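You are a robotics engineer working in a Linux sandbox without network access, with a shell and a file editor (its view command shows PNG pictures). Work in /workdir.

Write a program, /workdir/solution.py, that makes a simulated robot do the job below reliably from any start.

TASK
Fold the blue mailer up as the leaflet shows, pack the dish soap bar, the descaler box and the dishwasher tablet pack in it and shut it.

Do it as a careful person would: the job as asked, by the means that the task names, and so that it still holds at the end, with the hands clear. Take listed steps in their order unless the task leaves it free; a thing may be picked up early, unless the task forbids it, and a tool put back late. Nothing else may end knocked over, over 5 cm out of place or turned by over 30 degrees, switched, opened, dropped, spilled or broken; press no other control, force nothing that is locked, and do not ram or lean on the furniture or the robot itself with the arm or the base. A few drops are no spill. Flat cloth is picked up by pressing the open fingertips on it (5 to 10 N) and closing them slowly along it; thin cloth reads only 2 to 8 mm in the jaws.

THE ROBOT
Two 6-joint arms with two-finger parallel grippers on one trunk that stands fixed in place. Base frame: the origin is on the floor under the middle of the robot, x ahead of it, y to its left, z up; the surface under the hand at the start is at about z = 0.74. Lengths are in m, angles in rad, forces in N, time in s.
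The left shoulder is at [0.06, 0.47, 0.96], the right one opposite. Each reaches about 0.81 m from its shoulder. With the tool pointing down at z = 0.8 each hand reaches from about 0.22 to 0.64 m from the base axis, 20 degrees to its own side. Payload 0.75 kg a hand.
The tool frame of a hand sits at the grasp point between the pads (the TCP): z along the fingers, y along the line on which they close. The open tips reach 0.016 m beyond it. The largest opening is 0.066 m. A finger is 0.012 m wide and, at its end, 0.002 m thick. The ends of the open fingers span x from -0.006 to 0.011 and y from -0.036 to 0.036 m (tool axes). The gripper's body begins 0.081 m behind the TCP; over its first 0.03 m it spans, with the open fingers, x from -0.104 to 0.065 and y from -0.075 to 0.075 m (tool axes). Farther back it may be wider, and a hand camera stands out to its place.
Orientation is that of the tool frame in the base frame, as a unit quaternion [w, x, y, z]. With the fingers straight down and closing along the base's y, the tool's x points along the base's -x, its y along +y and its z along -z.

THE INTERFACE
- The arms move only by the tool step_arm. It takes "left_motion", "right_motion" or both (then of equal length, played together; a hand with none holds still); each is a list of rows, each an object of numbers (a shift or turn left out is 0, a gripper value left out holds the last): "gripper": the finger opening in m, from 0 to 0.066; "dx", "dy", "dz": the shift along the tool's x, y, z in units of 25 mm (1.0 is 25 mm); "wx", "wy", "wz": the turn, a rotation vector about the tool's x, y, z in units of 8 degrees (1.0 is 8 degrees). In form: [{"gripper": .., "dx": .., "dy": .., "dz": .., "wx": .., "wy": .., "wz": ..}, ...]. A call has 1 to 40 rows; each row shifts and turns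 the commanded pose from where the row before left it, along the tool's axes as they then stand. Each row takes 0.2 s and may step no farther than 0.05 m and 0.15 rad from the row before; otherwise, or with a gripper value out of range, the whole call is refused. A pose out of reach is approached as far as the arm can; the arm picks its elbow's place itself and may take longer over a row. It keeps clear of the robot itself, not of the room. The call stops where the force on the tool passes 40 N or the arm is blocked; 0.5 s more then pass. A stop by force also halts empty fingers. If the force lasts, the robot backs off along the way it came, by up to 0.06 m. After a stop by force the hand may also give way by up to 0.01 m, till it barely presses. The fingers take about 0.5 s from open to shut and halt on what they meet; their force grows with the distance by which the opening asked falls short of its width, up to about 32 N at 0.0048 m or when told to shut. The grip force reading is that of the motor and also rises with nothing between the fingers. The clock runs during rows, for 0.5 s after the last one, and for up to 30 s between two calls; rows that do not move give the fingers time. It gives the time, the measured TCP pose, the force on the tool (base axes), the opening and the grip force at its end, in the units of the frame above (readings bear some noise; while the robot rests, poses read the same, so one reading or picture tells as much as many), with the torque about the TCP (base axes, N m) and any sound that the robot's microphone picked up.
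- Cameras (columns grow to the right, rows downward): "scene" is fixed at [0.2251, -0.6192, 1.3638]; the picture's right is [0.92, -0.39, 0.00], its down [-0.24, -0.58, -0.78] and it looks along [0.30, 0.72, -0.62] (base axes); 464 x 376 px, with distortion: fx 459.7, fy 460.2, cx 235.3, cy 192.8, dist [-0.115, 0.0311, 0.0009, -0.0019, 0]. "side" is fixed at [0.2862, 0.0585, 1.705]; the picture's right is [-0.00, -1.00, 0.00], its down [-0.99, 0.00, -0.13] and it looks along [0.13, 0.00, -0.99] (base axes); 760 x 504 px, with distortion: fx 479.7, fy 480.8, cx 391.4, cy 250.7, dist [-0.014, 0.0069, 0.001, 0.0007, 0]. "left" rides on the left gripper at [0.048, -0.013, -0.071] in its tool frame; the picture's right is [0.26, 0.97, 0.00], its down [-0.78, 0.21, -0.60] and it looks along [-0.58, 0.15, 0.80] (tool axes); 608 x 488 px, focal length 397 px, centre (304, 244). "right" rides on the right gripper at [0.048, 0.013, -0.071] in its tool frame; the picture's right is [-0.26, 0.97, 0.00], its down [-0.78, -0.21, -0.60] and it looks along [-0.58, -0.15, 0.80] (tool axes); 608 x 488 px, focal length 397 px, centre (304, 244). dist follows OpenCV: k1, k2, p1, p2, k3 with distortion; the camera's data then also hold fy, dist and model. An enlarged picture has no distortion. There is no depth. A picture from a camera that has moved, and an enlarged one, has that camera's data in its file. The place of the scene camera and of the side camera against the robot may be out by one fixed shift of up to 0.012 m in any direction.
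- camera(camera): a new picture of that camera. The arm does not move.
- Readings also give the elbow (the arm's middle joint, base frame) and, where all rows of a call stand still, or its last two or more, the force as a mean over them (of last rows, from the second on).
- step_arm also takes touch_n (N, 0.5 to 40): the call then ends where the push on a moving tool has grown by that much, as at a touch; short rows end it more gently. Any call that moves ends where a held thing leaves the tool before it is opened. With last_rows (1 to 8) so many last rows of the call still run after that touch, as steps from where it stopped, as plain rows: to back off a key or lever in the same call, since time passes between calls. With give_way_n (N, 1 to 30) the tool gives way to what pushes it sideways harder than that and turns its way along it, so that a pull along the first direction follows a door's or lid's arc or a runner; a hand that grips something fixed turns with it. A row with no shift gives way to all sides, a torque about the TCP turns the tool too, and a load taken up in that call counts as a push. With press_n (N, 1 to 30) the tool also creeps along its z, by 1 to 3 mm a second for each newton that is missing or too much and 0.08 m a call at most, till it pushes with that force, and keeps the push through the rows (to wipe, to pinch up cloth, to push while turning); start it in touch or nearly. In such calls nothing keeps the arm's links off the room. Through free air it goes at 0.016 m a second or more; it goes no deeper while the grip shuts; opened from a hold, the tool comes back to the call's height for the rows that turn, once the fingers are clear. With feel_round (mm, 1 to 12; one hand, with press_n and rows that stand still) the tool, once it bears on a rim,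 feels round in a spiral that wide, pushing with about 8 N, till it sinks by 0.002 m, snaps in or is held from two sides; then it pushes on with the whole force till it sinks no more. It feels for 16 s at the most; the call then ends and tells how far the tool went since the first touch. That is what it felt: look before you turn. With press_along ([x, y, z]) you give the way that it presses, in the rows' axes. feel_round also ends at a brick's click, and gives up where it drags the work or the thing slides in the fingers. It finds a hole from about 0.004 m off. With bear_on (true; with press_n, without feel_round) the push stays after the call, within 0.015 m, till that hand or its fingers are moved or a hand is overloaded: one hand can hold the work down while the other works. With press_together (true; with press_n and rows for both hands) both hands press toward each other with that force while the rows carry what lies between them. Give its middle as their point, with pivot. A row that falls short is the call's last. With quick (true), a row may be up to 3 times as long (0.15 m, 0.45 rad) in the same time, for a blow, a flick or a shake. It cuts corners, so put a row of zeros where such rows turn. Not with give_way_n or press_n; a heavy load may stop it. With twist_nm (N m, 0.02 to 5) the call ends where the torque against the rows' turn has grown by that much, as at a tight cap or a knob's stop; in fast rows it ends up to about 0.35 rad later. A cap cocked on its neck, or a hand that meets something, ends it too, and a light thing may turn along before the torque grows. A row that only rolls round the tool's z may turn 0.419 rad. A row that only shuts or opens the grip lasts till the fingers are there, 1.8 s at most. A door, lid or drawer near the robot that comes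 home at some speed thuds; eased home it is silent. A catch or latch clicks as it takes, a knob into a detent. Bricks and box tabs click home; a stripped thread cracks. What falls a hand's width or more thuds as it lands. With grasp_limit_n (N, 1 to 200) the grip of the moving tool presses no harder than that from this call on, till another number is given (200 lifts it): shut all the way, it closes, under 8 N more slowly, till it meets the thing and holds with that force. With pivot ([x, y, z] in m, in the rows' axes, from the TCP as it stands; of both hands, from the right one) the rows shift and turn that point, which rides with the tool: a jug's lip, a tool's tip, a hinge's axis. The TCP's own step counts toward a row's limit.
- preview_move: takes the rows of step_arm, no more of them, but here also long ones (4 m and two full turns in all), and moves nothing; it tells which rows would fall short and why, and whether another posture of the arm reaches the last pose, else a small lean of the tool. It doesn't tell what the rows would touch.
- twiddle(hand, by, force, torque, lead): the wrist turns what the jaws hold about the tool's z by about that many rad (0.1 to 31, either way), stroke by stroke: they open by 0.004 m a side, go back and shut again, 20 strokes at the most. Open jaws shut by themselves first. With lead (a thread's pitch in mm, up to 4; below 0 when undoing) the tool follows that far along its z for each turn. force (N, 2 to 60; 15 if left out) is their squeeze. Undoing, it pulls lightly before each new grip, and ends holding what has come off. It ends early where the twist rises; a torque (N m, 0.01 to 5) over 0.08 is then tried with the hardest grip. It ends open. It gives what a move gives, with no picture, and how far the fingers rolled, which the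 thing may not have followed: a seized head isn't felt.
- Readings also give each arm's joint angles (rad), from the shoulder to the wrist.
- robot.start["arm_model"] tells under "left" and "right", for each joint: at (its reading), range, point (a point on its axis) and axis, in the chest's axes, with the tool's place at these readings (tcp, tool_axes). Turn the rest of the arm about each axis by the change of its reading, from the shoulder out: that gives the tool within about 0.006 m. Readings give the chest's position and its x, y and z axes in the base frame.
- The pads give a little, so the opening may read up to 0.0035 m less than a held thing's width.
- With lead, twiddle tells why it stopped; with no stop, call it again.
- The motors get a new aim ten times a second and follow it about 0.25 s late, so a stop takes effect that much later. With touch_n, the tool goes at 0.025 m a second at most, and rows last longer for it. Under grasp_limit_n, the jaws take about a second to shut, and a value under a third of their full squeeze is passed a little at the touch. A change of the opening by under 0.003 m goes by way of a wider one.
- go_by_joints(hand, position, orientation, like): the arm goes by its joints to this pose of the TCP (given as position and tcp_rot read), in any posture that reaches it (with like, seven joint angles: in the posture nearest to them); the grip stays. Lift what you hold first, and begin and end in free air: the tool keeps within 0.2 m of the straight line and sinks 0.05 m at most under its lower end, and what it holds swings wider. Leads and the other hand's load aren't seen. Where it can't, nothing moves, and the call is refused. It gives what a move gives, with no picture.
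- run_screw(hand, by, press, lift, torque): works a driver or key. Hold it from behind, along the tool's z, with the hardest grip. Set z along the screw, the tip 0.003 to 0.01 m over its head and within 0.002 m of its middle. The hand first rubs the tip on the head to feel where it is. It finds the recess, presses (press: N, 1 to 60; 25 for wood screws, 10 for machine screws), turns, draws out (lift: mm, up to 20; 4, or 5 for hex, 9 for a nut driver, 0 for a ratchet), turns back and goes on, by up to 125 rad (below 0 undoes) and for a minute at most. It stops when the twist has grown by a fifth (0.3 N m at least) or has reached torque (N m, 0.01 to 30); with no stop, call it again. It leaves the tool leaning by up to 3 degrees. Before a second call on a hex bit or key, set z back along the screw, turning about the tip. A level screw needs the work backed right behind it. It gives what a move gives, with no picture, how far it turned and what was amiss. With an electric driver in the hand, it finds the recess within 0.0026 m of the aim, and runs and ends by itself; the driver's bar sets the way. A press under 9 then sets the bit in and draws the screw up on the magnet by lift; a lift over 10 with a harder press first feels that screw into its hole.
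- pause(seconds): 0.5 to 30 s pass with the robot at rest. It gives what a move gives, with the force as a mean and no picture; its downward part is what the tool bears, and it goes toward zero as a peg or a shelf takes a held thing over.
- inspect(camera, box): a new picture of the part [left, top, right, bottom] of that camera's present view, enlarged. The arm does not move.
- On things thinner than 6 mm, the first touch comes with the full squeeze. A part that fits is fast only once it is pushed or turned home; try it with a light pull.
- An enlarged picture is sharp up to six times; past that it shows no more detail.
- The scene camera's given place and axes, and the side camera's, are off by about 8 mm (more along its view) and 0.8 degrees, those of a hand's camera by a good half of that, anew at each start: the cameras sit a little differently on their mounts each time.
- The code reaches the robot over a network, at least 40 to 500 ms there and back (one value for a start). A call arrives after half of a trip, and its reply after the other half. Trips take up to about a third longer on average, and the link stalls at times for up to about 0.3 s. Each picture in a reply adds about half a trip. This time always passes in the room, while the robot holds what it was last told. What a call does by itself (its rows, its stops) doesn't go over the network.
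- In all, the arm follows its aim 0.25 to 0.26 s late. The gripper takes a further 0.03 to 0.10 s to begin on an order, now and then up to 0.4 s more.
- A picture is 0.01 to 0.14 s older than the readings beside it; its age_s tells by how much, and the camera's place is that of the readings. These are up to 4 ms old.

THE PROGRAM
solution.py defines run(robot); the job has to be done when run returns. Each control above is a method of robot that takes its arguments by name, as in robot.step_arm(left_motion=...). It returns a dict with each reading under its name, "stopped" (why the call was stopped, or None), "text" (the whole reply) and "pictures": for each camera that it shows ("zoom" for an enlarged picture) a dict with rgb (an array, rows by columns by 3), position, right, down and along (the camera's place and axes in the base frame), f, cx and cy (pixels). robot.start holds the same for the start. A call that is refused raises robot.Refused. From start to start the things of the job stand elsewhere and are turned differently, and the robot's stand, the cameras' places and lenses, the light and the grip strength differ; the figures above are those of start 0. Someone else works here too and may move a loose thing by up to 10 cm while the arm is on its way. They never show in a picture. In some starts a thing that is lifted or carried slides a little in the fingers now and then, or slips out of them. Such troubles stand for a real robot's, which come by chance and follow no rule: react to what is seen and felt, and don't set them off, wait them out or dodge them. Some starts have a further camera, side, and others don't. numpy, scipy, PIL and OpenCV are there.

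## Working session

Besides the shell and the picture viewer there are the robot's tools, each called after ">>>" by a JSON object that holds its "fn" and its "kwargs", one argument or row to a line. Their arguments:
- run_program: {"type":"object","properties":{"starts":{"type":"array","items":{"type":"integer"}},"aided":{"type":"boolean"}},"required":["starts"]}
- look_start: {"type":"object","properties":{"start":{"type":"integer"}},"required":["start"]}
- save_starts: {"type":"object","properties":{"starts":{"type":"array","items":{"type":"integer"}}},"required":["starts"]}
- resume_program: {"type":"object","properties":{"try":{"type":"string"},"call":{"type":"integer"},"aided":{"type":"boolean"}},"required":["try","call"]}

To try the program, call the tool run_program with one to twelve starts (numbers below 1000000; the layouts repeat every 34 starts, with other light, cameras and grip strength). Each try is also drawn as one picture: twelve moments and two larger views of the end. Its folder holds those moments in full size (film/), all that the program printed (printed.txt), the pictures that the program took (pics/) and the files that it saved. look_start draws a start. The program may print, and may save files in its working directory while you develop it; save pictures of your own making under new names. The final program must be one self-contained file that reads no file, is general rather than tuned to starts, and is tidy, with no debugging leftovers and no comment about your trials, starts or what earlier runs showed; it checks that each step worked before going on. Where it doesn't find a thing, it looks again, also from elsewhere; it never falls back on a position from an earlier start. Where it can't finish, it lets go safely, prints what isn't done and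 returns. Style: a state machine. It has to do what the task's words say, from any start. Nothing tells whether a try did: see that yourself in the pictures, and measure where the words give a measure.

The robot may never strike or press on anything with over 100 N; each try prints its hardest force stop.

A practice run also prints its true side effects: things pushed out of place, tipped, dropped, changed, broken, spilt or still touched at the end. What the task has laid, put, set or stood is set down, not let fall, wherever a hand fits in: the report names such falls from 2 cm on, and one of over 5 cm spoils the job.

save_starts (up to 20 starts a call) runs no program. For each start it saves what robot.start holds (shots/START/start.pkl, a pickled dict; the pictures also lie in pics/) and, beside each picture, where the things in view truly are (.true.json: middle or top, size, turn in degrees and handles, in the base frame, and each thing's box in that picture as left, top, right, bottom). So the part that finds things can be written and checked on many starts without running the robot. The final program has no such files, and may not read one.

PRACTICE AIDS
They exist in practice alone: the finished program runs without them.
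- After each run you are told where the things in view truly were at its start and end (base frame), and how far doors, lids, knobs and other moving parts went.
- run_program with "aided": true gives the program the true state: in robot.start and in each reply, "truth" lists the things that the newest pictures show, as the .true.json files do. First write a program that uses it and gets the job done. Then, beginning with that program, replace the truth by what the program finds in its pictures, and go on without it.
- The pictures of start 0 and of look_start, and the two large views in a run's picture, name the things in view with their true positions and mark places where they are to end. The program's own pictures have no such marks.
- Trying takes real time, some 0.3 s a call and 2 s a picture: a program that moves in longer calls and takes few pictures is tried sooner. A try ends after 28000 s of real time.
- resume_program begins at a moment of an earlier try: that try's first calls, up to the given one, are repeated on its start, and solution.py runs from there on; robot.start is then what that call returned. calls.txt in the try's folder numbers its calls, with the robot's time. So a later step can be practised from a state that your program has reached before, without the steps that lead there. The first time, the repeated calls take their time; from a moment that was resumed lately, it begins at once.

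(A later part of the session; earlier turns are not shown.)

```bash
cd /workdir; ls; ls dev/final; wc -l dev/final/*.py; ls runs | tail -15; cat tools/build.py
```

```text
dev
pics
runs
shots
solution.py
start0
tmp
tools
10_geometry.py
20_arm.py
30_mailer.py
40_view.py
50_calibration.py
52_tracking.py
55_items.py
60_room.py
70_body.py
75_poses.py
80_worker.py
90_job.py
   125 dev/final/10_geometry.py
   196 dev/final/20_arm.py
   131 dev/final/30_mailer.py
   160 dev/final/40_view.py
    81 dev/final/50_calibration.py
   134 dev/final/52_tracking.py
    95 dev/final/55_items.py
    55 dev/final/60_room.py
   120 dev/final/70_body.py
   233 dev/final/75_poses.py
   213 dev/final/80_worker.py
   751 dev/final/90_job.py
  2294 total
076_start165
076_start166
076_start167
076_start168
076_start169
077_start204
077_start205
077_start206
077_start207
077_start208
077_start209
077_start210
077_start211
077_start212
077_start213
"""build.py final | build.py dev/override.py [RUN START MARK_INDEX_OR_NAME]"""
import sys,glob,pickle
src=''.join(open(f).read() for f in sorted(glob.glob('/workdir/dev/final/*.py')))
if sys.argv[1]!='final':
    src+=open('/workdir/dev/harness.py').read(); R=None
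    if len(sys.argv)>2:
        d=glob.glob(f'/workdir/runs/{int(sys.argv[2]):03d}_start{sys.argv[3]}')[0]; M=pickle.load(open(d+'/marks.pkl','rb')); k=sys.argv[4]
        R=[m for m in M if m[1]==int(k)][-1] if k.isdigit() else [m for m in M if m[0]==k][0]
        if len(sys.argv)>5: R=(sys.argv[5],)+R[1:]
        print('resume',d.split('/')[-1],'call',R[1],R[0],len(R[2]))
    src+=f'RESUME={R!r}\n'+''.join(open(f).read() for f in sys.argv[1].split(','))
if sys.argv[1]=='final': src=''.join(l for l in src.splitlines(True) if not l.rstrip().endswith('# DEV'))
compile(src,'s','exec'); open('/workdir/solution.py','w').write(src)
```

```bash
cd /workdir; python3 tools/build.py final; grep -n "DEV\|open(\|pickle\|truth" solution.py | head; wc solution.py; cp -r dev/final tmp/final_078; cp solution.py tmp/solution_078.py; cat dev/final/90_job.py | head -c 29000
```

```text
  2288  13766 116497 solution.py
# ---------------------------------------------------------------- the job

class Job(Worker):
    """A state machine. Each state does one step and tells whether it saw it done; if not, the step is tried again."""

    TRIES = 4
    CALIBRATION = [((0, 0.2, -1), (1, 0, 0), (70, 40, 0), 260), ((0, 0.2, -1), (1, 0, 0), (0, 130, 0), 190),
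                   ((-0.3, 0.1, -1), (1, 1, 0), (90, 80, 0), 220), ((0, 0.35, -1), (0, 1, 0), (30, 40, 0), 280),
                   ((0, 0, -1), (0, 1, 0), (100, 80, 0), 210), ((0.25, 0.15, -1), (-1, 0, 0), (20, 100, 0), 210),
                   ((0, 1, -2), (-1, 1, 0), (0, 90, 0), 270), ((0, 1, -1.2), (-1, 0, -0.3), (20, 70, 0), 270),
                   ((-0.3, 1, -0.7), (-1, 0, -1), (10, 80, 0), 270), ((0, 1, -0.4), (-1, 0, -1), (10, 70, 0), 280),
                   ((0, 1, -0.75), (0, 0, -1), (30, 110, 0), 260), ((0, 1, -0.5), (1, 0, -1), (60, 80, 0), 250),
                   ((0, 1, -0.65), (1, 0, 0), (10, 60, 0), 290), ((0, 1, -1), (1, 0, 0), (50, 40, 0), 260)]
    HOLDS = {"stand back": (LEFT, "left flap"), "stand front": (LEFT, "left flap"), "right": (LEFT, "front wall"),
             "left": (RIGHT, "front wall"), "closing": (RIGHT, "front wall")}
    STATES = {
        "survey the table": ("survey",),
        "lay the blank straight": ("place_blank",),
        "calibrate": ("calibrate",),
        "lift the front wall": ("lift_wall", FRONT),
        "lift the back wall": ("lift_wall", BACK),
        "stand the back wall up": ("stand_back_wall",),
        "stand the front wall up": ("stand_front_wall",),
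        "fold the right ears in": ("fold_ears", RIGHT),
        "raise the right wall": ("raise_side", RIGHT),
        "lock the right wall": ("lock_side", RIGHT),
        "fold the left ears in": ("fold_ears", LEFT),
        "raise the left wall": ("raise_side", LEFT),
        "lock the left wall": ("lock_side", LEFT),
        "set the box down": ("place_box",),
        "pack the descaler box": ("pack", 0),
        "pack the tablet pack": ("pack", 1),
        "pack the soap bar": ("pack", 2),
        "fold the left wing": ("fold_wing", LEFT),
        "fold the right wing": ("fold_wing", RIGHT),
        "fold the tuck flap": ("fold_tuck",),
        "shut the lid": ("shut",)}
    NEXT = dict(zip(STATES, [*STATES, "done"][1:]))

    def __init__(self, robot):
        super().__init__(robot)
        self.state, self.tries = "survey the table", 0
        self.places, self.pried = {}, set()

    def run(self):
        while self.state != "done":
            if self.step(self.state):
                self.state, self.tries = self.NEXT[self.state], 0
            else:
                self.tries += 1
                if self.tries == self.TRIES:
                    return self.give_up()

    def step(self, state):
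        method, *arguments = self.STATES[state]
        try:
            return getattr(self, method)(*arguments)
        except Trouble as trouble:
            print(f"{state}: {trouble}")
            self.recover()
            return False

    def recover(self, look=True):
        """Let go of everything, and see afresh how the mailer stands."""
        for side in sorted(SIDES, key=lambda side: self.holds[side] is not None):
            try:
                if self.holds[side] in self.items:
                    self.put_back(side, self.holds[side])
                else:
                    self.withdraw(side, OPEN)
            except Trouble as trouble:
                print(f"while letting go: {trouble}")
        try:
            self.rest()
            if look and self.mailer:
                self.doubts = {name: 10 if doubt == 4 else doubt for name, doubt in self.doubts.items()}
                self.doubts["base"] = max(self.mailer.angles["back"] / 2.4, self.FIXED)
                self.measure(RIGHT)
        except Trouble as trouble:
            print(f"while looking at the mailer: {trouble}")

    def give_up(self):
        self.recover(look=False)
        states = list(self.STATES)
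        print("Not done:", ", ".join(states[states.index(self.state):]))

    # ------------------------------------------------------------ getting ready

    def survey(self):
        views = self.survey_views(1 - 0.08 * self.tries)
        frame = find_blank(views)
        if frame is None:
            return False
        frame = self.calibrate_on(views, frame, 1)
        if frame is None:
            return False
        self.room.find_edges(views, frame)
        for item in self.items:
            item.frame = item.search(views, self.room, (470, 10), (260, 430))
        if any(item.frame is None for item in self.items):
            return False
        self.mailer = Mailer(frame)
        self.room.find_obstacles(views, np.vstack([self.mailer.points()] + [item.points() for item in self.items]))
        self.choose_places()
        return True

    def choose_places(self):
        for stage, *neighbours in (["left"], ["closing", "left"], ["stand back", "left"], ["lift front", "stand back"],
                                   ["lift back", "lift front", "stand back"], ["stand front", "stand back", "left"],
                                   ["right", "stand front", "left"]):
            self.places[stage] = self.choose_place(stage, [self.places[name] for name in neighbours])

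    def calibrate_on(self, views, frame, least):
        frame, agreeing = calibrate(self.arms, views, frame)
        self.body.fixed_poses |= {view.source: view.pose for view in views if view.joints is None and agreeing[view.source]}
        self.agreeing = agreeing  # DEV
        return frame if min(agreeing[name] for name in SIDES.values()) >= least else None

    def choose_place(self, stage, preferred):
        """A place for the mailer at which the hands have room for a stage; a preferred one, if that will do."""
        def within_reach(frame):
            for index, (side, T, _) in enumerate(poses):
                if not self.arms[side].is_easy(frame @ T):
                    poses.insert(0, poses.pop(index))
                    return False
            return True

        poses, hands, card = list(STAGES[stage]), hands_in(stage), card_in(stage)
        places = grid(np.arange(265, 440, 10), np.arange(-170, 111, 10), np.arange(-30, 31, 10)).reshape(-1, 3)
        middle = np.mean([place_of(frame) for frame in preferred[:1]] * 2 + [[365, 10, 0]], axis=0)
        costs = np.linalg.norm((places - middle) * [1, 1, 4], axis=1)
        frames = preferred + [on_table(*place) for place in places[np.argsort(costs)]]
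        frames = [frame for frame in frames if self.room.on_table(apply(frame, [[-85, -125, 0], [-85, 125, 0]])).all()]
        spare = [min(self.room.clearance(apply(frame, hands)) - 17, self.room.clearance(apply(frame, card)) - 7) for frame in frames]
        lacking = np.minimum(spare + 4 * (np.arange(len(frames)) < len(preferred)), 0)
        for index in np.argsort(-lacking, kind="stable"):
            if lacking[index] > -25 and within_reach(frames[index]):
                return frames[index]
        raise Trouble(f"there is no room for the {stage} stage")

    def work_area(self, stages):
        """The part of the table that the mailer and the hands pass over in some stages."""
        card = apply(inverse(self.mailer.frame), self.mailer.points()[::3])
        frames, points = [self.mailer.frame] + [self.places[stage] for stage in stages], []
        for stage, start, place in zip(stages, frames, frames[1:]):
            points += [apply(frame, card) for frame in line(start, place, 10, 0.04)]
            points += [apply(place @ T, hand_points(side, grip)) for side, T, grip in STAGES[stage]]
        points = np.vstack(points)
        return cKDTree(points[points[:, 2] < 28, :2])

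    def foreseen(self, stage):
        """A copy of the job to plan with, in which the open box stands at its place for a stage."""
        job = copy.copy(self)
        job.mailer = Mailer(self.places[stage], {"front": 88, "back": 85} | self.locked(LEFT) | self.locked(RIGHT))
        return job

    def make_room(self, stage):
        """Put aside the things that would be in the way of a stage; if possible, out of the way of all later ones too."""
        def would_be_hemmed_in(item):
            return self.best_grasp(item, item.frame) and not self.foreseen(stage).best_grasp(item, item.frame)

        stages = list(STAGES)[list(STAGES).index(stage):]
        for item in self.items:
            if not item.packed and (item.lies_in(self.work_area(stages if stage == "lift front" else [stage]))
                                    or stage == "closing" and not self.is_placed(stage) and would_be_hemmed_in(item)):
                self.put_aside(item, *self.get_over(item), stages)

    def place_blank(self):
        self.bring_to("lift front")
        return self.is_placed("lift front")

    def is_placed(self, stage):
        frame, place = self.mailer.frame, self.places[stage]
        room, best = (self.room.clearance(apply(T, hands_in(stage))) for T in (frame, place))
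        leeway = 3 if all(item.packed for item in self.items) else 1
        return (is_near(frame, place, 12 * leeway, 4 * leeway) and room > min(best, 10) - 8
                and all(self.arms[side].posture(frame @ T) is not None for side, T, _ in STAGES[stage]))

    def drag_poses(self, stage):
        """For each hand that can follow the mailer to its place for a stage, where its shut fingers are to press."""
        def is_clear(side, T, frame):
            hand = apply(T, hand_points(side, 0))
            return (self.arms[side].is_easy(T) and self.room.clearance(hand) > 5
                    and raised.query(apply(inverse(frame), hand), distance_upper_bound=20)[0].min() > 12)

        raised, start, end = self.mailer.changed(np.eye(4), base=0).raised(), self.mailer.frame, self.places[stage]
        spots = [(0, 130), (0, 190), (0, 90), (-20, 170), (20, 170), (-75, 100), (150, 100)]
        poses = {}
        for side, (x, out), lean in itertools.product(SIDES, spots[:7 if self.mailer.angles["front"] < 10 else 5], (20, 35)):
            first, last = (shift(*apply(frame, [x, side * out, 0])) @ pressing(side, 0, 0, CARD, lean) for frame in (start, end))
            if side not in poses and all(is_clear(side, *way) for way in ((shift(z=35) @ first, start), (first, start), (last, end))):
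                poses[side] = inverse(start) @ first
        return poses

    def drag(self, stage):
        """Press on the flat parts and draw the mailer toward its place, stretch by stretch, till a finger has slid too far."""
        def fingers():
            return np.array([apply(inverse(self.mailer.frame) @ self.arms[side].pose, FINGERTIP) for side in poses])

        poses = self.drag_poses(stage)
        if not poses:
            raise Trouble("neither hand can draw the mailer to its place")
        self.rest()
        for side, T in poses.items():
            self.press(side, "card", T, 14, 0)
        start = fingers()
        for _ in range(6):
            frames = line(self.mailer.frame, self.places[stage], 12, 0.05)
            moves = np.array([apply(frame, fingers()) - apply(self.mailer.frame, fingers()) for frame in frames])
            moves = moves[np.linalg.norm(moves, axis=2).max(1) < 75]
            self.body.move({side: [self.arms[side].aim] for side in poses},
                           loads={side: 4 * move / max(np.linalg.norm(move), 8) - 14 * Z for side, move in zip(poses, moves[-1])})
            self.body.move({side: [shift(*move) @ self.arms[side].aim for move in moves[:, index]] for index, side in enumerate(poses)})
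            self.mailer = self.mailer.changed(frames[len(moves) - 1])
            self.measure()
            self.slid = fingers() - start  # DEV
            if is_near(self.mailer.frame, self.places[stage], 6, 2) or np.abs(fingers() - start).max() > 18:
                break
        self.rest()
        self.measure(RIGHT)

    def carry(self, side, stage):
        """Take the mailer to its place for a stage, with the hand that pinches its front wall."""
        self.park(-side)
        grip, load = self.aim(side), self.arms[side].load
        self.go(side, [shift(z=4) @ grip], load=0 * Z)
        self.body.move({side: [frame @ shift(z=4) @ grip for frame in line(self.mailer.frame, self.places[stage], 10, 0.04)]})
        self.mailer = self.mailer.changed(self.places[stage])
        self.go(side, [grip], load=load)
        self.measure(-side)

    def bring_to(self, stage):
        """Clear the place for a stage and take the mailer there, as far as that can be done without a new pinch."""
        self.make_room(stage)
        for side in SIDES:
            if self.is_holding(side, "front wall") and not self.is_placed(stage):
                self.carry(side, stage)
        for _ in range(3 if stage in FLAT_STAGES else 0):
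            if not self.is_placed(stage):
                self.drag(stage)

    def hold(self, stage):
        """Have the mailer at its place for a stage, and held as that stage needs it."""
        side, name = self.HOLDS[stage]
        self.bring_to(stage)
        if not self.is_holding(side, name):
            self.release(side)
            self.release(-side)
            if name == "front wall":
                self.measure(side)
                self.pinch(side, name, on_front_wall(side, np.clip(self.mailer.angles["front"], 85, 90)), shift(-3, 32 * side, 60), 12)
            else:
                self.press(side, name, ON_LEFT_FLAP, 20)
            self.measure(-side)
            if name == "front wall":
                self.bring_to(stage)

    def calibrate(self):
        self.measure()
        views = self.fixed_views(260)
        for side in SIDES:
            for choice in self.CALIBRATION:
                views += self.look(side, [choice])
            self.park(side)
        frame = self.calibrate_on(views + self.fixed_views(260), self.mailer.frame, 6)
        if frame is not None:
            self.mailer = Mailer(frame)
        return frame is not None

    # ------------------------------------------------------------ the end walls

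    def get_under_ear(self, end):
        """Lift the right ear of an end wall by its edge till it stays ajar, and slide a finger under it."""
        def tip():
            return -apply(inverse(self.mailer.frame) @ self.arms[RIGHT].pose, FINGERTIP - OPEN / 2 * Y)[1]

        finger, name = partial(prying, end), f"right {ENDS[end]} ear"
        self.press(LEFT, "end wall", on_end_wall(end), 20, 30)
        self.reach(RIGHT, finger(EAR_END + 16, 45), OPEN)
        self.go(RIGHT, [finger(EAR_END + 10, 8)])
        self.body.settle(RIGHT, 2)
        for _ in range(4):
            if name in self.pried:
                self.go(RIGHT, [finger(EAR_END + 7, 4.3), finger(EAR_END - 9, 4)], pace=4, load=1.5 * Y)
                if tip() < EAR_END - 3.5:
                    return
                self.go(RIGHT, [finger(EAR_END + 6, 4.3)], load=0 * Z)
            self.go(RIGHT, [finger(EAR_END + 6, 4), finger(EAR_END + 4, 1.5)], pace=3)
            self.go(RIGHT, [finger(EAR_END, 1)], pace=1, load=4 * Y - 1 * Z)
            self.go(RIGHT, [finger(EAR_END, 1)] * 4, load=8.5 * Y - 3 * Z)
            self.pried.add(name)
            self.expect({name: 13})
            crease = tip() - 41
            self.go(RIGHT, [finger(crease + 41 * cos(a), 0.8 + 41 * sin(a)) for a in np.linspace(7.6, 38, 5)], load=[0, 4.5, -2.5])
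            self.go(RIGHT, [finger(EAR_END + 5, 20), finger(EAR_END + 12, 10), finger(EAR_END + 10, 6)], load=0 * Z)
        raise Trouble(f"no finger got under the {name}")

    def lift_wall(self, end):
        """Slide a finger in under an end wall, by way of its right ear, and heave it up."""
        under = partial(under_wall, end)
        name, peak, rest = ENDS[end], *((62, 30) if end == BACK else (80, 48))
        self.bring_to("lift " + name)
        if self.mailer.angles[name] < 10:
            self.get_under_ear(end)
            self.press(LEFT, "base", ON_BASE, 20, 52)
        else:
            self.press(LEFT, "base", ON_BASE, 20, 52)
            self.reach(RIGHT, under(8, 150), OPEN)
            self.go(RIGHT, [under(5, 115)], pace=7)
        self.expect({name: rest})
        self.go(RIGHT, [under(3.5, 101), under(3, 86)], pace=7, load=2 * Y)
        self.go(RIGHT, [under(2, 80), under(2, 76), under(2, 75)], load=5 * Y)
        self.go(RIGHT, [under(4, 75), under(6, 74)], load=3 * (Y + Z))
        self.go(RIGHT, [under(a, 74) for a in range(10, peak + 1, 10)], load=[-3 * end * sin(peak), 0, 3 * cos(peak)])
        self.body.pause(3)
        self.go(RIGHT, [under(a, 74) for a in np.arange(peak - 10, peak / 2 - 15, -10)], load=0 * Z)
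        self.go(RIGHT, [under(peak / 2 - 14, 150)])
        return self.measure(RIGHT)[name] > 0.75 * rest

    def overbend(self, end, peak, force):
        """Press an end wall far past upright, so that it springs back to upright."""
        def push(angle):
            return np.array([-end * sin(angle + 10), 0, cos(angle + 10)])

        self.expect({ENDS[end]: 87} | {f"{side} {ENDS[end]} ear": -20 for side in SIDES.values()})
        self.go(RIGHT, [against_wall(end, 138)], load=4 * push(138))
        self.go(RIGHT, [against_wall(end, a) for a in np.linspace(141, peak, 6)], load=force * push(peak))
        self.body.pause(3)
        self.go(RIGHT, [against_wall(end, peak - 11)], load=0 * Z)

    def stand_back_wall(self):
        self.hold("stand back")
        start = max(self.mailer.angles["back"] - 13, 14)
        self.reach(RIGHT, behind_lid(start + 10, out=165), 0)
        self.go(RIGHT, [behind_lid(start, out=160), behind_lid(start)])
        self.expect({"back": 122, "lid": 7})
        self.go(RIGHT, [behind_lid(a) for a in [*np.arange(start + 10, 126, 10), 130]], pace=30)
        self.measure()
        self.go(RIGHT, [behind_lid(130 + 4 * s, 155 - 102 * s, 52 - 97 * s ** 2, 24 + 26 * s, -20 * s)
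                        for s in np.linspace(0, 1, 9)[1:]])
        self.overbend(BACK, 156, 21)
        self.expect({"lid": 1}, 10)
        self.go(RIGHT, [against_wall(BACK, a) for a in (135, 120, 105)]
                + [behind_lid(80, 56, -25, 46, -20), behind_lid(40, 85, 45, 42, -10), behind_lid(40, 85, 160, 42)])
        return self.measure(RIGHT)["back"] > 82

    def stand_front_wall(self):
        on_wall = partial(against_wall, FRONT)
        self.hold("stand front")
        start = self.mailer.angles["front"] - 24
        self.reach(RIGHT, shift(z=80) @ on_wall(start), 0)
        self.go(RIGHT, [on_wall(start)])
        self.expect({"front": 128}, 10)
        self.go(RIGHT, [on_wall(a) for a in np.linspace(start + 10, 130, 10)], load=2 * X)
        self.measure()
        self.overbend(FRONT, 154, 17.5)
        self.go(RIGHT, [on_wall(a) for a in range(135, 60, -10)] + [shift(z=70) @ on_wall(65)], pace=30)
        return self.measure(RIGHT)["front"] > 82

    # ------------------------------------------------------------ the side walls

    def fold_ears(self, side):
        self.hold(SIDES[side])
        ears = {end: f"{SIDES[side]} {ENDS[end]} ear" for end in (FRONT, BACK)}
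        for end, name in ears.items():
            if self.mailer.angles[name] < 75:
                approach, *way = way_to_ear(side, end)
                self.reach(side, approach, 0)
                self.go(side, way)
                self.expect({name: 81}, 50)
                self.go(side, [behind_ear(side, end, a) for a in np.linspace(-35, 143 + 6 * self.tries, 14)])
                self.body.pause(3)
                self.go(side, [behind_ear(side, end, a) for a in np.linspace(127, 60, 7)]
                        + [shift(0, 60 * side, 30) @ behind_ear(side, end, 60)])
        angles = self.measure(side)
        return min(angles[name] for name in ears.values()) > 75 - 5 * self.tries

    def raise_side(self, side):
        """Tilt the mailer, bring a finger under the side flap, and fold the flap up and over."""
        def rolling(angle):
            return at_flap(side, (81.5 - 50 * sin(angle) + 2 * cos(angle), 66 + 50 * cos(angle) + 2 * sin(angle)), 33, OPEN / 2)

        name, under = SIDES[side], partial(under_flap, side)
        self.hold(name)
        grip, frame = self.aim(-side), self.mailer.frame
        self.reach(side, under(0, 1, 75, 25), OPEN)
        self.go(-side, [tilted(side, share) @ grip for share in (0.25, 0.5, 0.75, 1)], load=-1 * Z)
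        self.go(side, [under(0, 1, 58, -32), under(0, 1, 0, -32)])
        self.expect({name + " outer": 42, name + " top": 25})
        shares = np.linspace(1, 0, 9)[1:]
        self.body.move({-side: [frame @ tilted(side, share) @ grip for share in shares],
                        side: [frame @ under(55 - 71 * share, share) for share in shares]}, 100, loads={-side: -12 * Z})
        self.go(side, [under(a, radius=116) for a in np.linspace(60, 88, 5)])
        self.go(side, [rolling(a) for a in np.linspace(10, 70, 5)])
        self.go(side, [rolling(a) for a in np.linspace(55, 10, 4)] + [under(a, radius=116) for a in (80, 70, 60)]
                + [at_flap(side, place, 33, OPEN / 2) for place in ((190, 110), (200, 130))], pace=30)
        if side == RIGHT:
            self.nudge_back_wall()
        return self.measure(side)[name + " outer"] > 30

    def nudge_back_wall(self):
        self.reach(RIGHT, beside_lid(105, 135), OPEN)
        self.expect({"back": 82}, 10)
        self.go(RIGHT, [beside_lid(105, 52)], pace=30)
        self.go(RIGHT, [beside_lid(24, 52)], pace=10)
        self.go(RIGHT, [beside_lid(75, 52), beside_lid(75, 140)], pace=30)

    @staticmethod
    def locked(side):
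        angles = {"outer": 89.6, "top": 81, "inner": 98.3, "front ear": 89, "back ear": 89}
        return {f"{SIDES[side]} {part}": angle for part, angle in angles.items()}

    def lock_side(self, side):
        """Roll the inner wall down inside, pinch both walls together and push the tab into its slot."""
        name, pinching = SIDES[side], partial(across_side_wall, side)
        self.hold(name)
        if self.mailer.angles[name + " outer"] < 30 and not self.raise_side(side):
            return False
        if side == RIGHT and self.mailer.angles["back"] < 81:
            self.nudge_back_wall()
        self.reach(side, at_flap(side, (192, 98), 68, -OPEN / 2), OPEN)
        self.body.settle(side)
        self.body.clicked = False
        self.expect({name + " outer": 90, name + " top": 82, name + " inner": 98}, 50)
        self.go(side, rolling_in(side))
        if self.arms[side].pose[2, 3] > self.arms[side].aim[2, 3] + 15:
            raise Trouble(f"the {name} flap has caught on something")
        self.go(side, squeezing_in(side), grip=30, gradual=True)
        for _ in range(2):
            self.go(side, [pinching(12)] * 2, grip=0, load=0 * Z, grasp_limit_n=200)
            for z, force in ((10, 8), (7, 13)):
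                if not self.body.clicked:
                    self.go(side, [pinching(z)] * 2, grip=0, load=-force * Z, grasp_limit_n=10)
            if self.body.clicked:
                break
            self.go(side, [pinching(12, 73, 16)] * 2, grip=16, load=0 * Z)
        self.body.move({side: [self.arms[side].pose]}, grips={side: 0}, loads={side: -5 * Z}, grasp_limit_n=200)
        self.go(side, [pinching(20)] * 2, grip=45, load=0 * Z)
        self.go(side, [shift(x=-10) @ pinching(100, 78)])
        locked = self.locked(side)
        self.expect(locked, 4 if self.body.clicked else 50)
        angles = self.measure(side)
        if all(abs(angles[part] - angle) < 12 for part, angle in locked.items()) and (self.body.clicked or self.tries > 0):
            self.expect(locked, self.FIXED)
            return True
        return False

    def place_box(self):
        if not self.is_placed("closing"):
            self.hold("closing")
        return self.is_placed("closing")

    # ------------------------------------------------------------ the things to pack

    def can_grasp(self, side, item, T, margin):
        poses, hand = (T, T @ OVER_ITEM, T @ shift(z=-40)), hand_points(side, OPEN)
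        return (all(self.arms[side].is_easy(way) for way in poses[:2]) and self.room.clearance(apply(T, hand)) > margin
                and self.mailer.raised().query(np.vstack([apply(way, hand) for way in poses]))[0].min() > 9 + margin
                and all(self.is_free(side, way, OPEN, 2, item) for way in poses))

    def best_grasp(self, item, frame, leans=(PACKING_LEAN, 0, -25, 35), margin=6):
        """The best way (side, the thing's frame, lean) to take a thing that lies at frame, or None."""
        ways = itertools.product(leans, sorted(SIDES, key=lambda side: -side * frame[1, 3]),
                                 sorted((frame, frame @ turn(Z, 180)), key=lambda way: -way[0, 0]))
        return next(((side, way, lean) for lean, side, way in ways if self.can_grasp(side, item, way @ across_item(lean), margin)), None)

    def beside(self, item):
        return cKDTree(np.vstack([other.points() for other in self.items if other is not item] + [self.mailer.points()]))

    def free_place(self, side, item, lean, stages):
        """The nearest good place for a thing, out of the way for as many of the stages as possible."""
        others = self.beside(item)
        places = grid(np.arange(225, 660, 15), np.arange(-480, self.room.rack + 130, 15), np.arange(-180, 180, 30)).reshape(-1, 3)
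        places = places[np.argsort(np.linalg.norm(places[:, :2] - item.frame[:2, 3], axis=1) + 0.2 * np.abs(places[:, 2]))]
        outline = item.points(np.eye(4))[::3]
        for count, leans in [(count, [PACKING_LEAN]) for count in range(len(stages), 0, -1)] + [(1, [lean])]:
            area, later = self.work_area(stages[:count]), self.foreseen(stages[count - 1])
            if lean == PACKING_LEAN and not item.lies_in(area) and later.best_grasp(item, item.frame, leans):
                return item.frame
            for place in places[area.query(places[:, :2], distance_upper_bound=50)[0] > 38]:
                frame = on_table(*place)
                points = apply(frame, outline)
                if (self.room.on_table(points, 15).all() and self.room.clearance(points) > 20
                        and area.query(points[:, :2], distance_upper_bound=30)[0].min() > 20
                        and others.query(points, distance_upper_bound=40)[0].min() > 30
                        and self.can_grasp(side, item, frame @ across_item(lean), 14)
                        and later.best_grasp(item, frame, leans, 14)):
                    return frame
        raise Trouble(f"there is no free place for the {item.name}")

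    def find_again(self, item):
        self.rest()
        frame = item.search(self.survey_views(), self.room, (470, 10), (260, 430))
        if frame is None:
            raise Trouble(f"the {item.name} is not to be seen")
        item.frame = frame

    def sight_item(self, side, item):
        """Look at a thing from where the hand is; tells whether it still lies where it was thought to."""
        view = self.body.hand_view(side)
        frame = item.sight(view, self.room, item.frame)
        if frame is None:
            views = [view] + [self.body.fixed_view(name) for name in self.body.fixed]
            frame = item.search(views, self.room, item.frame[:2, 3], (130, 130))
        if frame is None:
            self.find_again(item)
            return False
        frame = frame @ turn(Z, 180 * (frame[:3, 0] @ item.frame[:3, 0] < 0))
        still = is_near(frame, item.frame, 10, 12)
        item.frame, item.lettering = frame, item.detail(view, frame)
        return still

    def draw_in(self, item):
        """Press on a thing that the fingers cannot get round, and draw it to where they can."""
        def touching(heading, lean):
            toward = np.array([cos(heading), sin(heading), 0])
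            return fingertips(item.frame[:3, 3] + (item.size[2] + 1) * Z, -sin(lean) * toward - cos(lean) * Z, -toward)

        def has_room(side, slant, step, margin):
            T = step @ touching(*slant)
            return self.arms[side].is_easy(T) and self.is_free(side, T, 24, margin, item)

        def moves():
            others = self.beside(item)
            gap = min(8, others.query(item.points())[0].min() - 1)
            for distance, way in itertools.product(range(40, 161, 20), range(0, 360, 30)):
                move = shift(distance * cos(way), distance * sin(way))
                points = np.vstack([item.points(frame) for frame in line(item.frame, move @ item.frame, 20)])
                if (self.room.on_table(item.points(move @ item.frame), 15).all() and self.room.clearance(points) > 8
                        and others.query(points)[0].min() > gap and self.best_grasp(item, move @ item.frame, margin=14)
                        and self.best_grasp(item, shift(*0.7 * move[:3, 3]) @ item.frame)):
                    yield move

        def choose():
            for margin in (10, 4):
                hands = [(side, s
```

```bash
cd /workdir; cat dev/final/90_job.py | tail -c +28990
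```

```text
= [(side, slant) for side, *slant in itertools.product(SIDES, range(90, 450, 20), (15, 25, 35))
                         if all(has_room(side, slant, shift(z=z), margin) for z in (0, 70))]
                for move in moves() if hands else ():
                    for side, slant in hands:
                        if has_room(side, slant, move, margin):
                            return side, slant, move
            raise Trouble(f"the {item.name} cannot be reached")

        side, slant, move = choose()
        self.travel(side, shift(z=70) @ touching(*slant), OPEN)
        if self.sight_item(side, item):
            T = touching(*slant)
            self.body.move({side: [shift(z=8) @ T]}, grips={side: 24})
            self.body.move({side: [T]}, 4, loads={side: -5 * Z})
            self.body.move({side: [move @ T]}, 10)
            self.withdraw(side, 24)
            item.frame = move @ item.frame

    def get_over(self, item):
        """Bring a hand over a thing and see where exactly it lies; gives the hand's side and its lean."""
        for _ in range(4):
            self.rest()
            if grasp := self.best_grasp(item, item.frame):
                side, item.frame, lean = grasp
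                self.travel(side, item.frame @ across_item(lean) @ OVER_ITEM, OPEN)
                if self.sight_item(side, item):
                    return side, lean
            else:
                self.draw_in(item)
        raise Trouble(f"no hand got over the {item.name}")

    def has_item(self, side, item):
        return -4 < self.arms[side].opening - item.size[1] < 2.5

    def pick_up(self, side, item, lean):
        arm, T = self.arms[side], item.frame @ across_item(lean)
        self.body.move({side: [T @ shift(z=-32)]})
        self.body.settle(side)
        if self.tries < 2 and item.slide_in(self.body.hand_view(side), item.frame) is None:
            raise Trouble(f"the {item.name} has been moved")
        self.body.move({side: [T]}, 10)
        if arm.pose[2, 3] > T[2, 3] + 8:
            raise Trouble(f"a finger has come down on the {item.name}")
        self.body.move({side: [T]}, grips={side: 0})
        if not self.has_item(side, item):
            raise Trouble(f"the {arm.name} hand did not get hold of the {item.name}")
        arm.grip, arm.held, self.holds[side] = item.size[1], item.points(inverse(across_item(lean))), item
        item.origin, item.lean, item.frame, item.slide = item.frame, lean, None, np.eye(4)
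        item.lettering = item.detail(self.body.hand_view(side), arm.pose @ inverse(across_item(lean)))
        self.body.move({side: [shift(z=35) @ T]})
        self.check_load(side, item)

    def check_load(self, side, item):
        if not self.has_item(side, item):
            raise Trouble(f"the {item.name} has slipped out of the fingers")

    def bring_over(self, side, item, frame, offset):
        """Carry a thing to an offset from a place, and see how it sits in the fingers now."""
        arm = self.arms[side]
        self.body.play({side: self.route(side, shift(*offset) @ frame @ across_item(item.lean), arm.grip)})
        arm.learn()
        self.check_load(side, item)
        slide = item.slide_in(self.body.hand_view(side), arm.pose @ inverse(across_item(item.lean)))
        if slide is None:
            raise Trouble(f"the {item.name} has slid far in the fingers")
        item.slide = slide

    def set_down(self, side, item, frame, height):
        corners = apply(item.slide, item.corners())
        arm, T = self.arms[side], frame @ shift(x=-corners[:, 0].mean(), z=-corners[:, 2].min()) @ across_item(item.lean)
        self.body.move({side: [shift(z=height) @ T]})
        self.body.settle(side)
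        self.body.move({side: [shift(z=3) @ T]}, 10)
        self.body.move({side: [arm.aim] * 2}, grips={side: item.size[1] + 7})
        arm.held, self.holds[side], item.frame = arm.held[:0], None, frame
        self.body.move({side: [shift(z=height) @ T]})

    def put_back(self, side, item):
        """After trouble with a thing in the hand: set it down where it came from, or see where it fell."""
        arm = self.arms[side]
        if self.has_item(side, item):
            self.body.move({side: [shift(z=max(90 - arm.aim[2, 3], 0)) @ arm.aim]})
            self.body.play({side: self.route(side, shift(z=35) @ item.origin @ across_item(item.lean), arm.grip)})
            self.set_down(side, item, item.origin, 35)
        else:
            arm.held, self.holds[side], item.frame = arm.held[:0], None, item.origin
            self.withdraw(side, item.size[1] + 7)
            self.find_again(item)

    def put_aside(self, item, side, lean, stages):
        frame = self.free_place(side, item, lean, stages)
        if frame is not item.frame:
            self.pick_up(side, item, lean)
            self.bring_over(side, item, frame, 45 * Z)
            self.set_down(side, item, frame, 25)
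        self.rest()

    def is_inside(self, item):
        return (np.abs(apply(inverse(self.mailer.frame) @ item.frame, item.corners())[:, :2]) < [HALF_DEPTH + 3, HALF_WIDTH]).all()

    def berth(self, item):
        """A thing's place in the box: on top of those that lie there already."""
        frame = self.mailer.frame @ shift(*item.berth)
        outline = cKDTree(item.points(frame)[:, :2])
        tops = [other.frame[2, 3] + other.size[2] for other in self.items
                if other.packed and (outline.query(other.points()[:, :2])[0] < 4).mean() > 0.2]
        return shift(z=max(tops + [CARD])) @ frame

    def pack(self, index):
        item = self.items[index]
        self.rest()
        self.measure(RIGHT if index == 1 else LEFT)
        if not self.is_inside(item):
            side, lean = self.get_over(item)
            if lean != PACKING_LEAN:
                self.put_aside(item, side, lean, ["closing"])
                side, lean = self.get_over(item)
            if lean != PACKING_LEAN:
                return False
            self.pick_up(side, item, lean)
            frame = self.mailer.frame
            self.bring_over(side, item, self.berth(item), 95 * Z - 25 * frame[:3, 0])
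            above = self.arms[side].aim
            self.measure()
            if not is_near(frame, self.mailer.frame, 15, 8):
                raise Trouble("the mailer has been moved")
            self.set_down(side, item, self.berth(item), 70)
            self.body.move({side: [above]})
            if not item.shows_in(self.body.hand_view(side)):
                self.find_again(item)
            self.rest()
        item.packed = self.is_inside(item)
        return item.packed

    # ------------------------------------------------------------ the lid

    def hold_tuck(self, side):
        """Pinch the tuck flap, with the box at its place and the lid upright; gives the flap's angle."""
        if not self.is_holding(side, "tuck flap"):
            self.release(-side)
            self.measure(side)
            if not self.is_placed("closing"):
                self.hold("closing")
                self.release(RIGHT)
            angles = self.mailer.angles
            T = on_tuck(side, angles["tuck"], max(angles["back"] + 0.6 * angles["lid"] + 2, 84))
            self.pinch(side, "tuck flap", T, shift(*-100 * T[:3, 2]), 0)
            self.go(side, [on_tuck(side, angles["tuck"])], load=-7 * Z)
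            self.expect({"back": 88, "lid": 1}, 5)
            self.measure(-side)
        return self.mailer.angles["tuck"]

    def fold_wing(self, side):
        name = SIDES[side] + " wing"
        self.hold_tuck(-side)
        self.reach(side, way_to_wing(side), 0)
        self.go(side, [behind_wing(side, -20)])
        self.expect({name: 99}, 50)
        self.go(side, [behind_wing(side, a) for a in np.linspace(-5, 170, 13)])
        self.body.pause(3)
        self.go(side, [behind_wing(side, a) for a in np.linspace(155, 70, 7)] + [shift(y=65 * side) @ behind_wing(side, 70)])
        return self.measure(side)[name] > 88

    def fold_tuck(self):
        start = self.hold_tuck(LEFT)
        self.expect({"tuck": 53}, 30)
        self.go(LEFT, [on_tuck(LEFT, a) for a in np.linspace(start, 84, 11)[1:]])
        self.body.pause(3)
        self.go(LEFT, [on_tuck(LEFT, a) for a in np.linspace(75, 52, 4)], load=0 * Z)
        self.go(LEFT, [on_tuck(LEFT, 52)] * 2, grip=24)
        self.holds[LEFT] = None
        self.go(LEFT, [on_tuck(LEFT, 52) @ shift(z=-100)])
        return self.measure(RIGHT)["tuck"] > 40

    def lead_tuck_in(self, slope, tuck, back):
        """Press the tuck flap square to the lid, and lower the lid till the flap is behind the front wall."""
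        self.reach(RIGHT, shift(z=30) @ astride_tuck(slope, tuck - 12, 54, back), 54)
        self.go(RIGHT, [astride_tuck(slope, tuck - 12, 54, back)])
        self.body.settle(RIGHT)
        self.expect({"lid": 40, "tuck": 65}, 40)
        self.go(RIGHT, [astride_tuck(slope + 3 * s, tuck + (108 - tuck) * s, 54, back + (85 - back) * s)
                        for s in np.linspace(0, 1, 8)], pace=5, load=-3 * Z)
        way = [astride_tuck(s, np.interp(s, [57, 69], [107, 104])) for s in np.linspace(slope + 14, 69, 5)]
        self.go(RIGHT, way[:1], grip=43, gradual=True, pace=4)
        for index, T in enumerate(way[1:], 1):
            self.go(RIGHT, [T], pace=5)
            if index > 2 and self.arms[RIGHT].pose[2, 3] > self.arms[RIGHT].aim[2, 3] + 2.5:
                self.go(RIGHT, way[index - 1:0:-1], pace=8)
                self.withdraw(RIGHT, OPEN)
                return False
        self.go(RIGHT, [on_lid(75, 85, 47, 10, 56)], grip=47)
        self.go(RIGHT, [on_lid(75, 85, radius=56)], grip=OPEN, gradual=True, pace=3)
        return True

    def shut(self):
        self.press(LEFT, "rim", ON_RIM, 14, 40)
        angles = self.measure(RIGHT)
        slope = angles["back"] + angles["lid"] - 90
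        if slope > 62:
            self.reach(RIGHT, shift(z=25) @ on_lid(min(angles["lid"], 79), 86), OPEN)
        elif not self.lead_tuck_in(slope, angles["tuck"], angles["back"]):
            return False
        self.expect({"lid": 91, "tuck": 88}, 50)
        self.expect({"back": 90}, 4)
        self.go(RIGHT, [on_lid(*angles) for angles in ((79, 86), (83, 87), (87, 88), (89, 89), (90, 90))], load=-12 * Z)
        self.body.pause(3)
        self.go(RIGHT, [shift(z=2) @ on_lid(90, 90)], load=0 * Z)
        self.go(RIGHT, [shift(z=25) @ on_lid(90, 90)], pace=5)
        self.rest()
        angles = self.measure(RIGHT)
        self.rest()
        return angles["back"] + angles["lid"] > 174 - 2 * self.tries


def run(robot):
    Job(robot).run()
```

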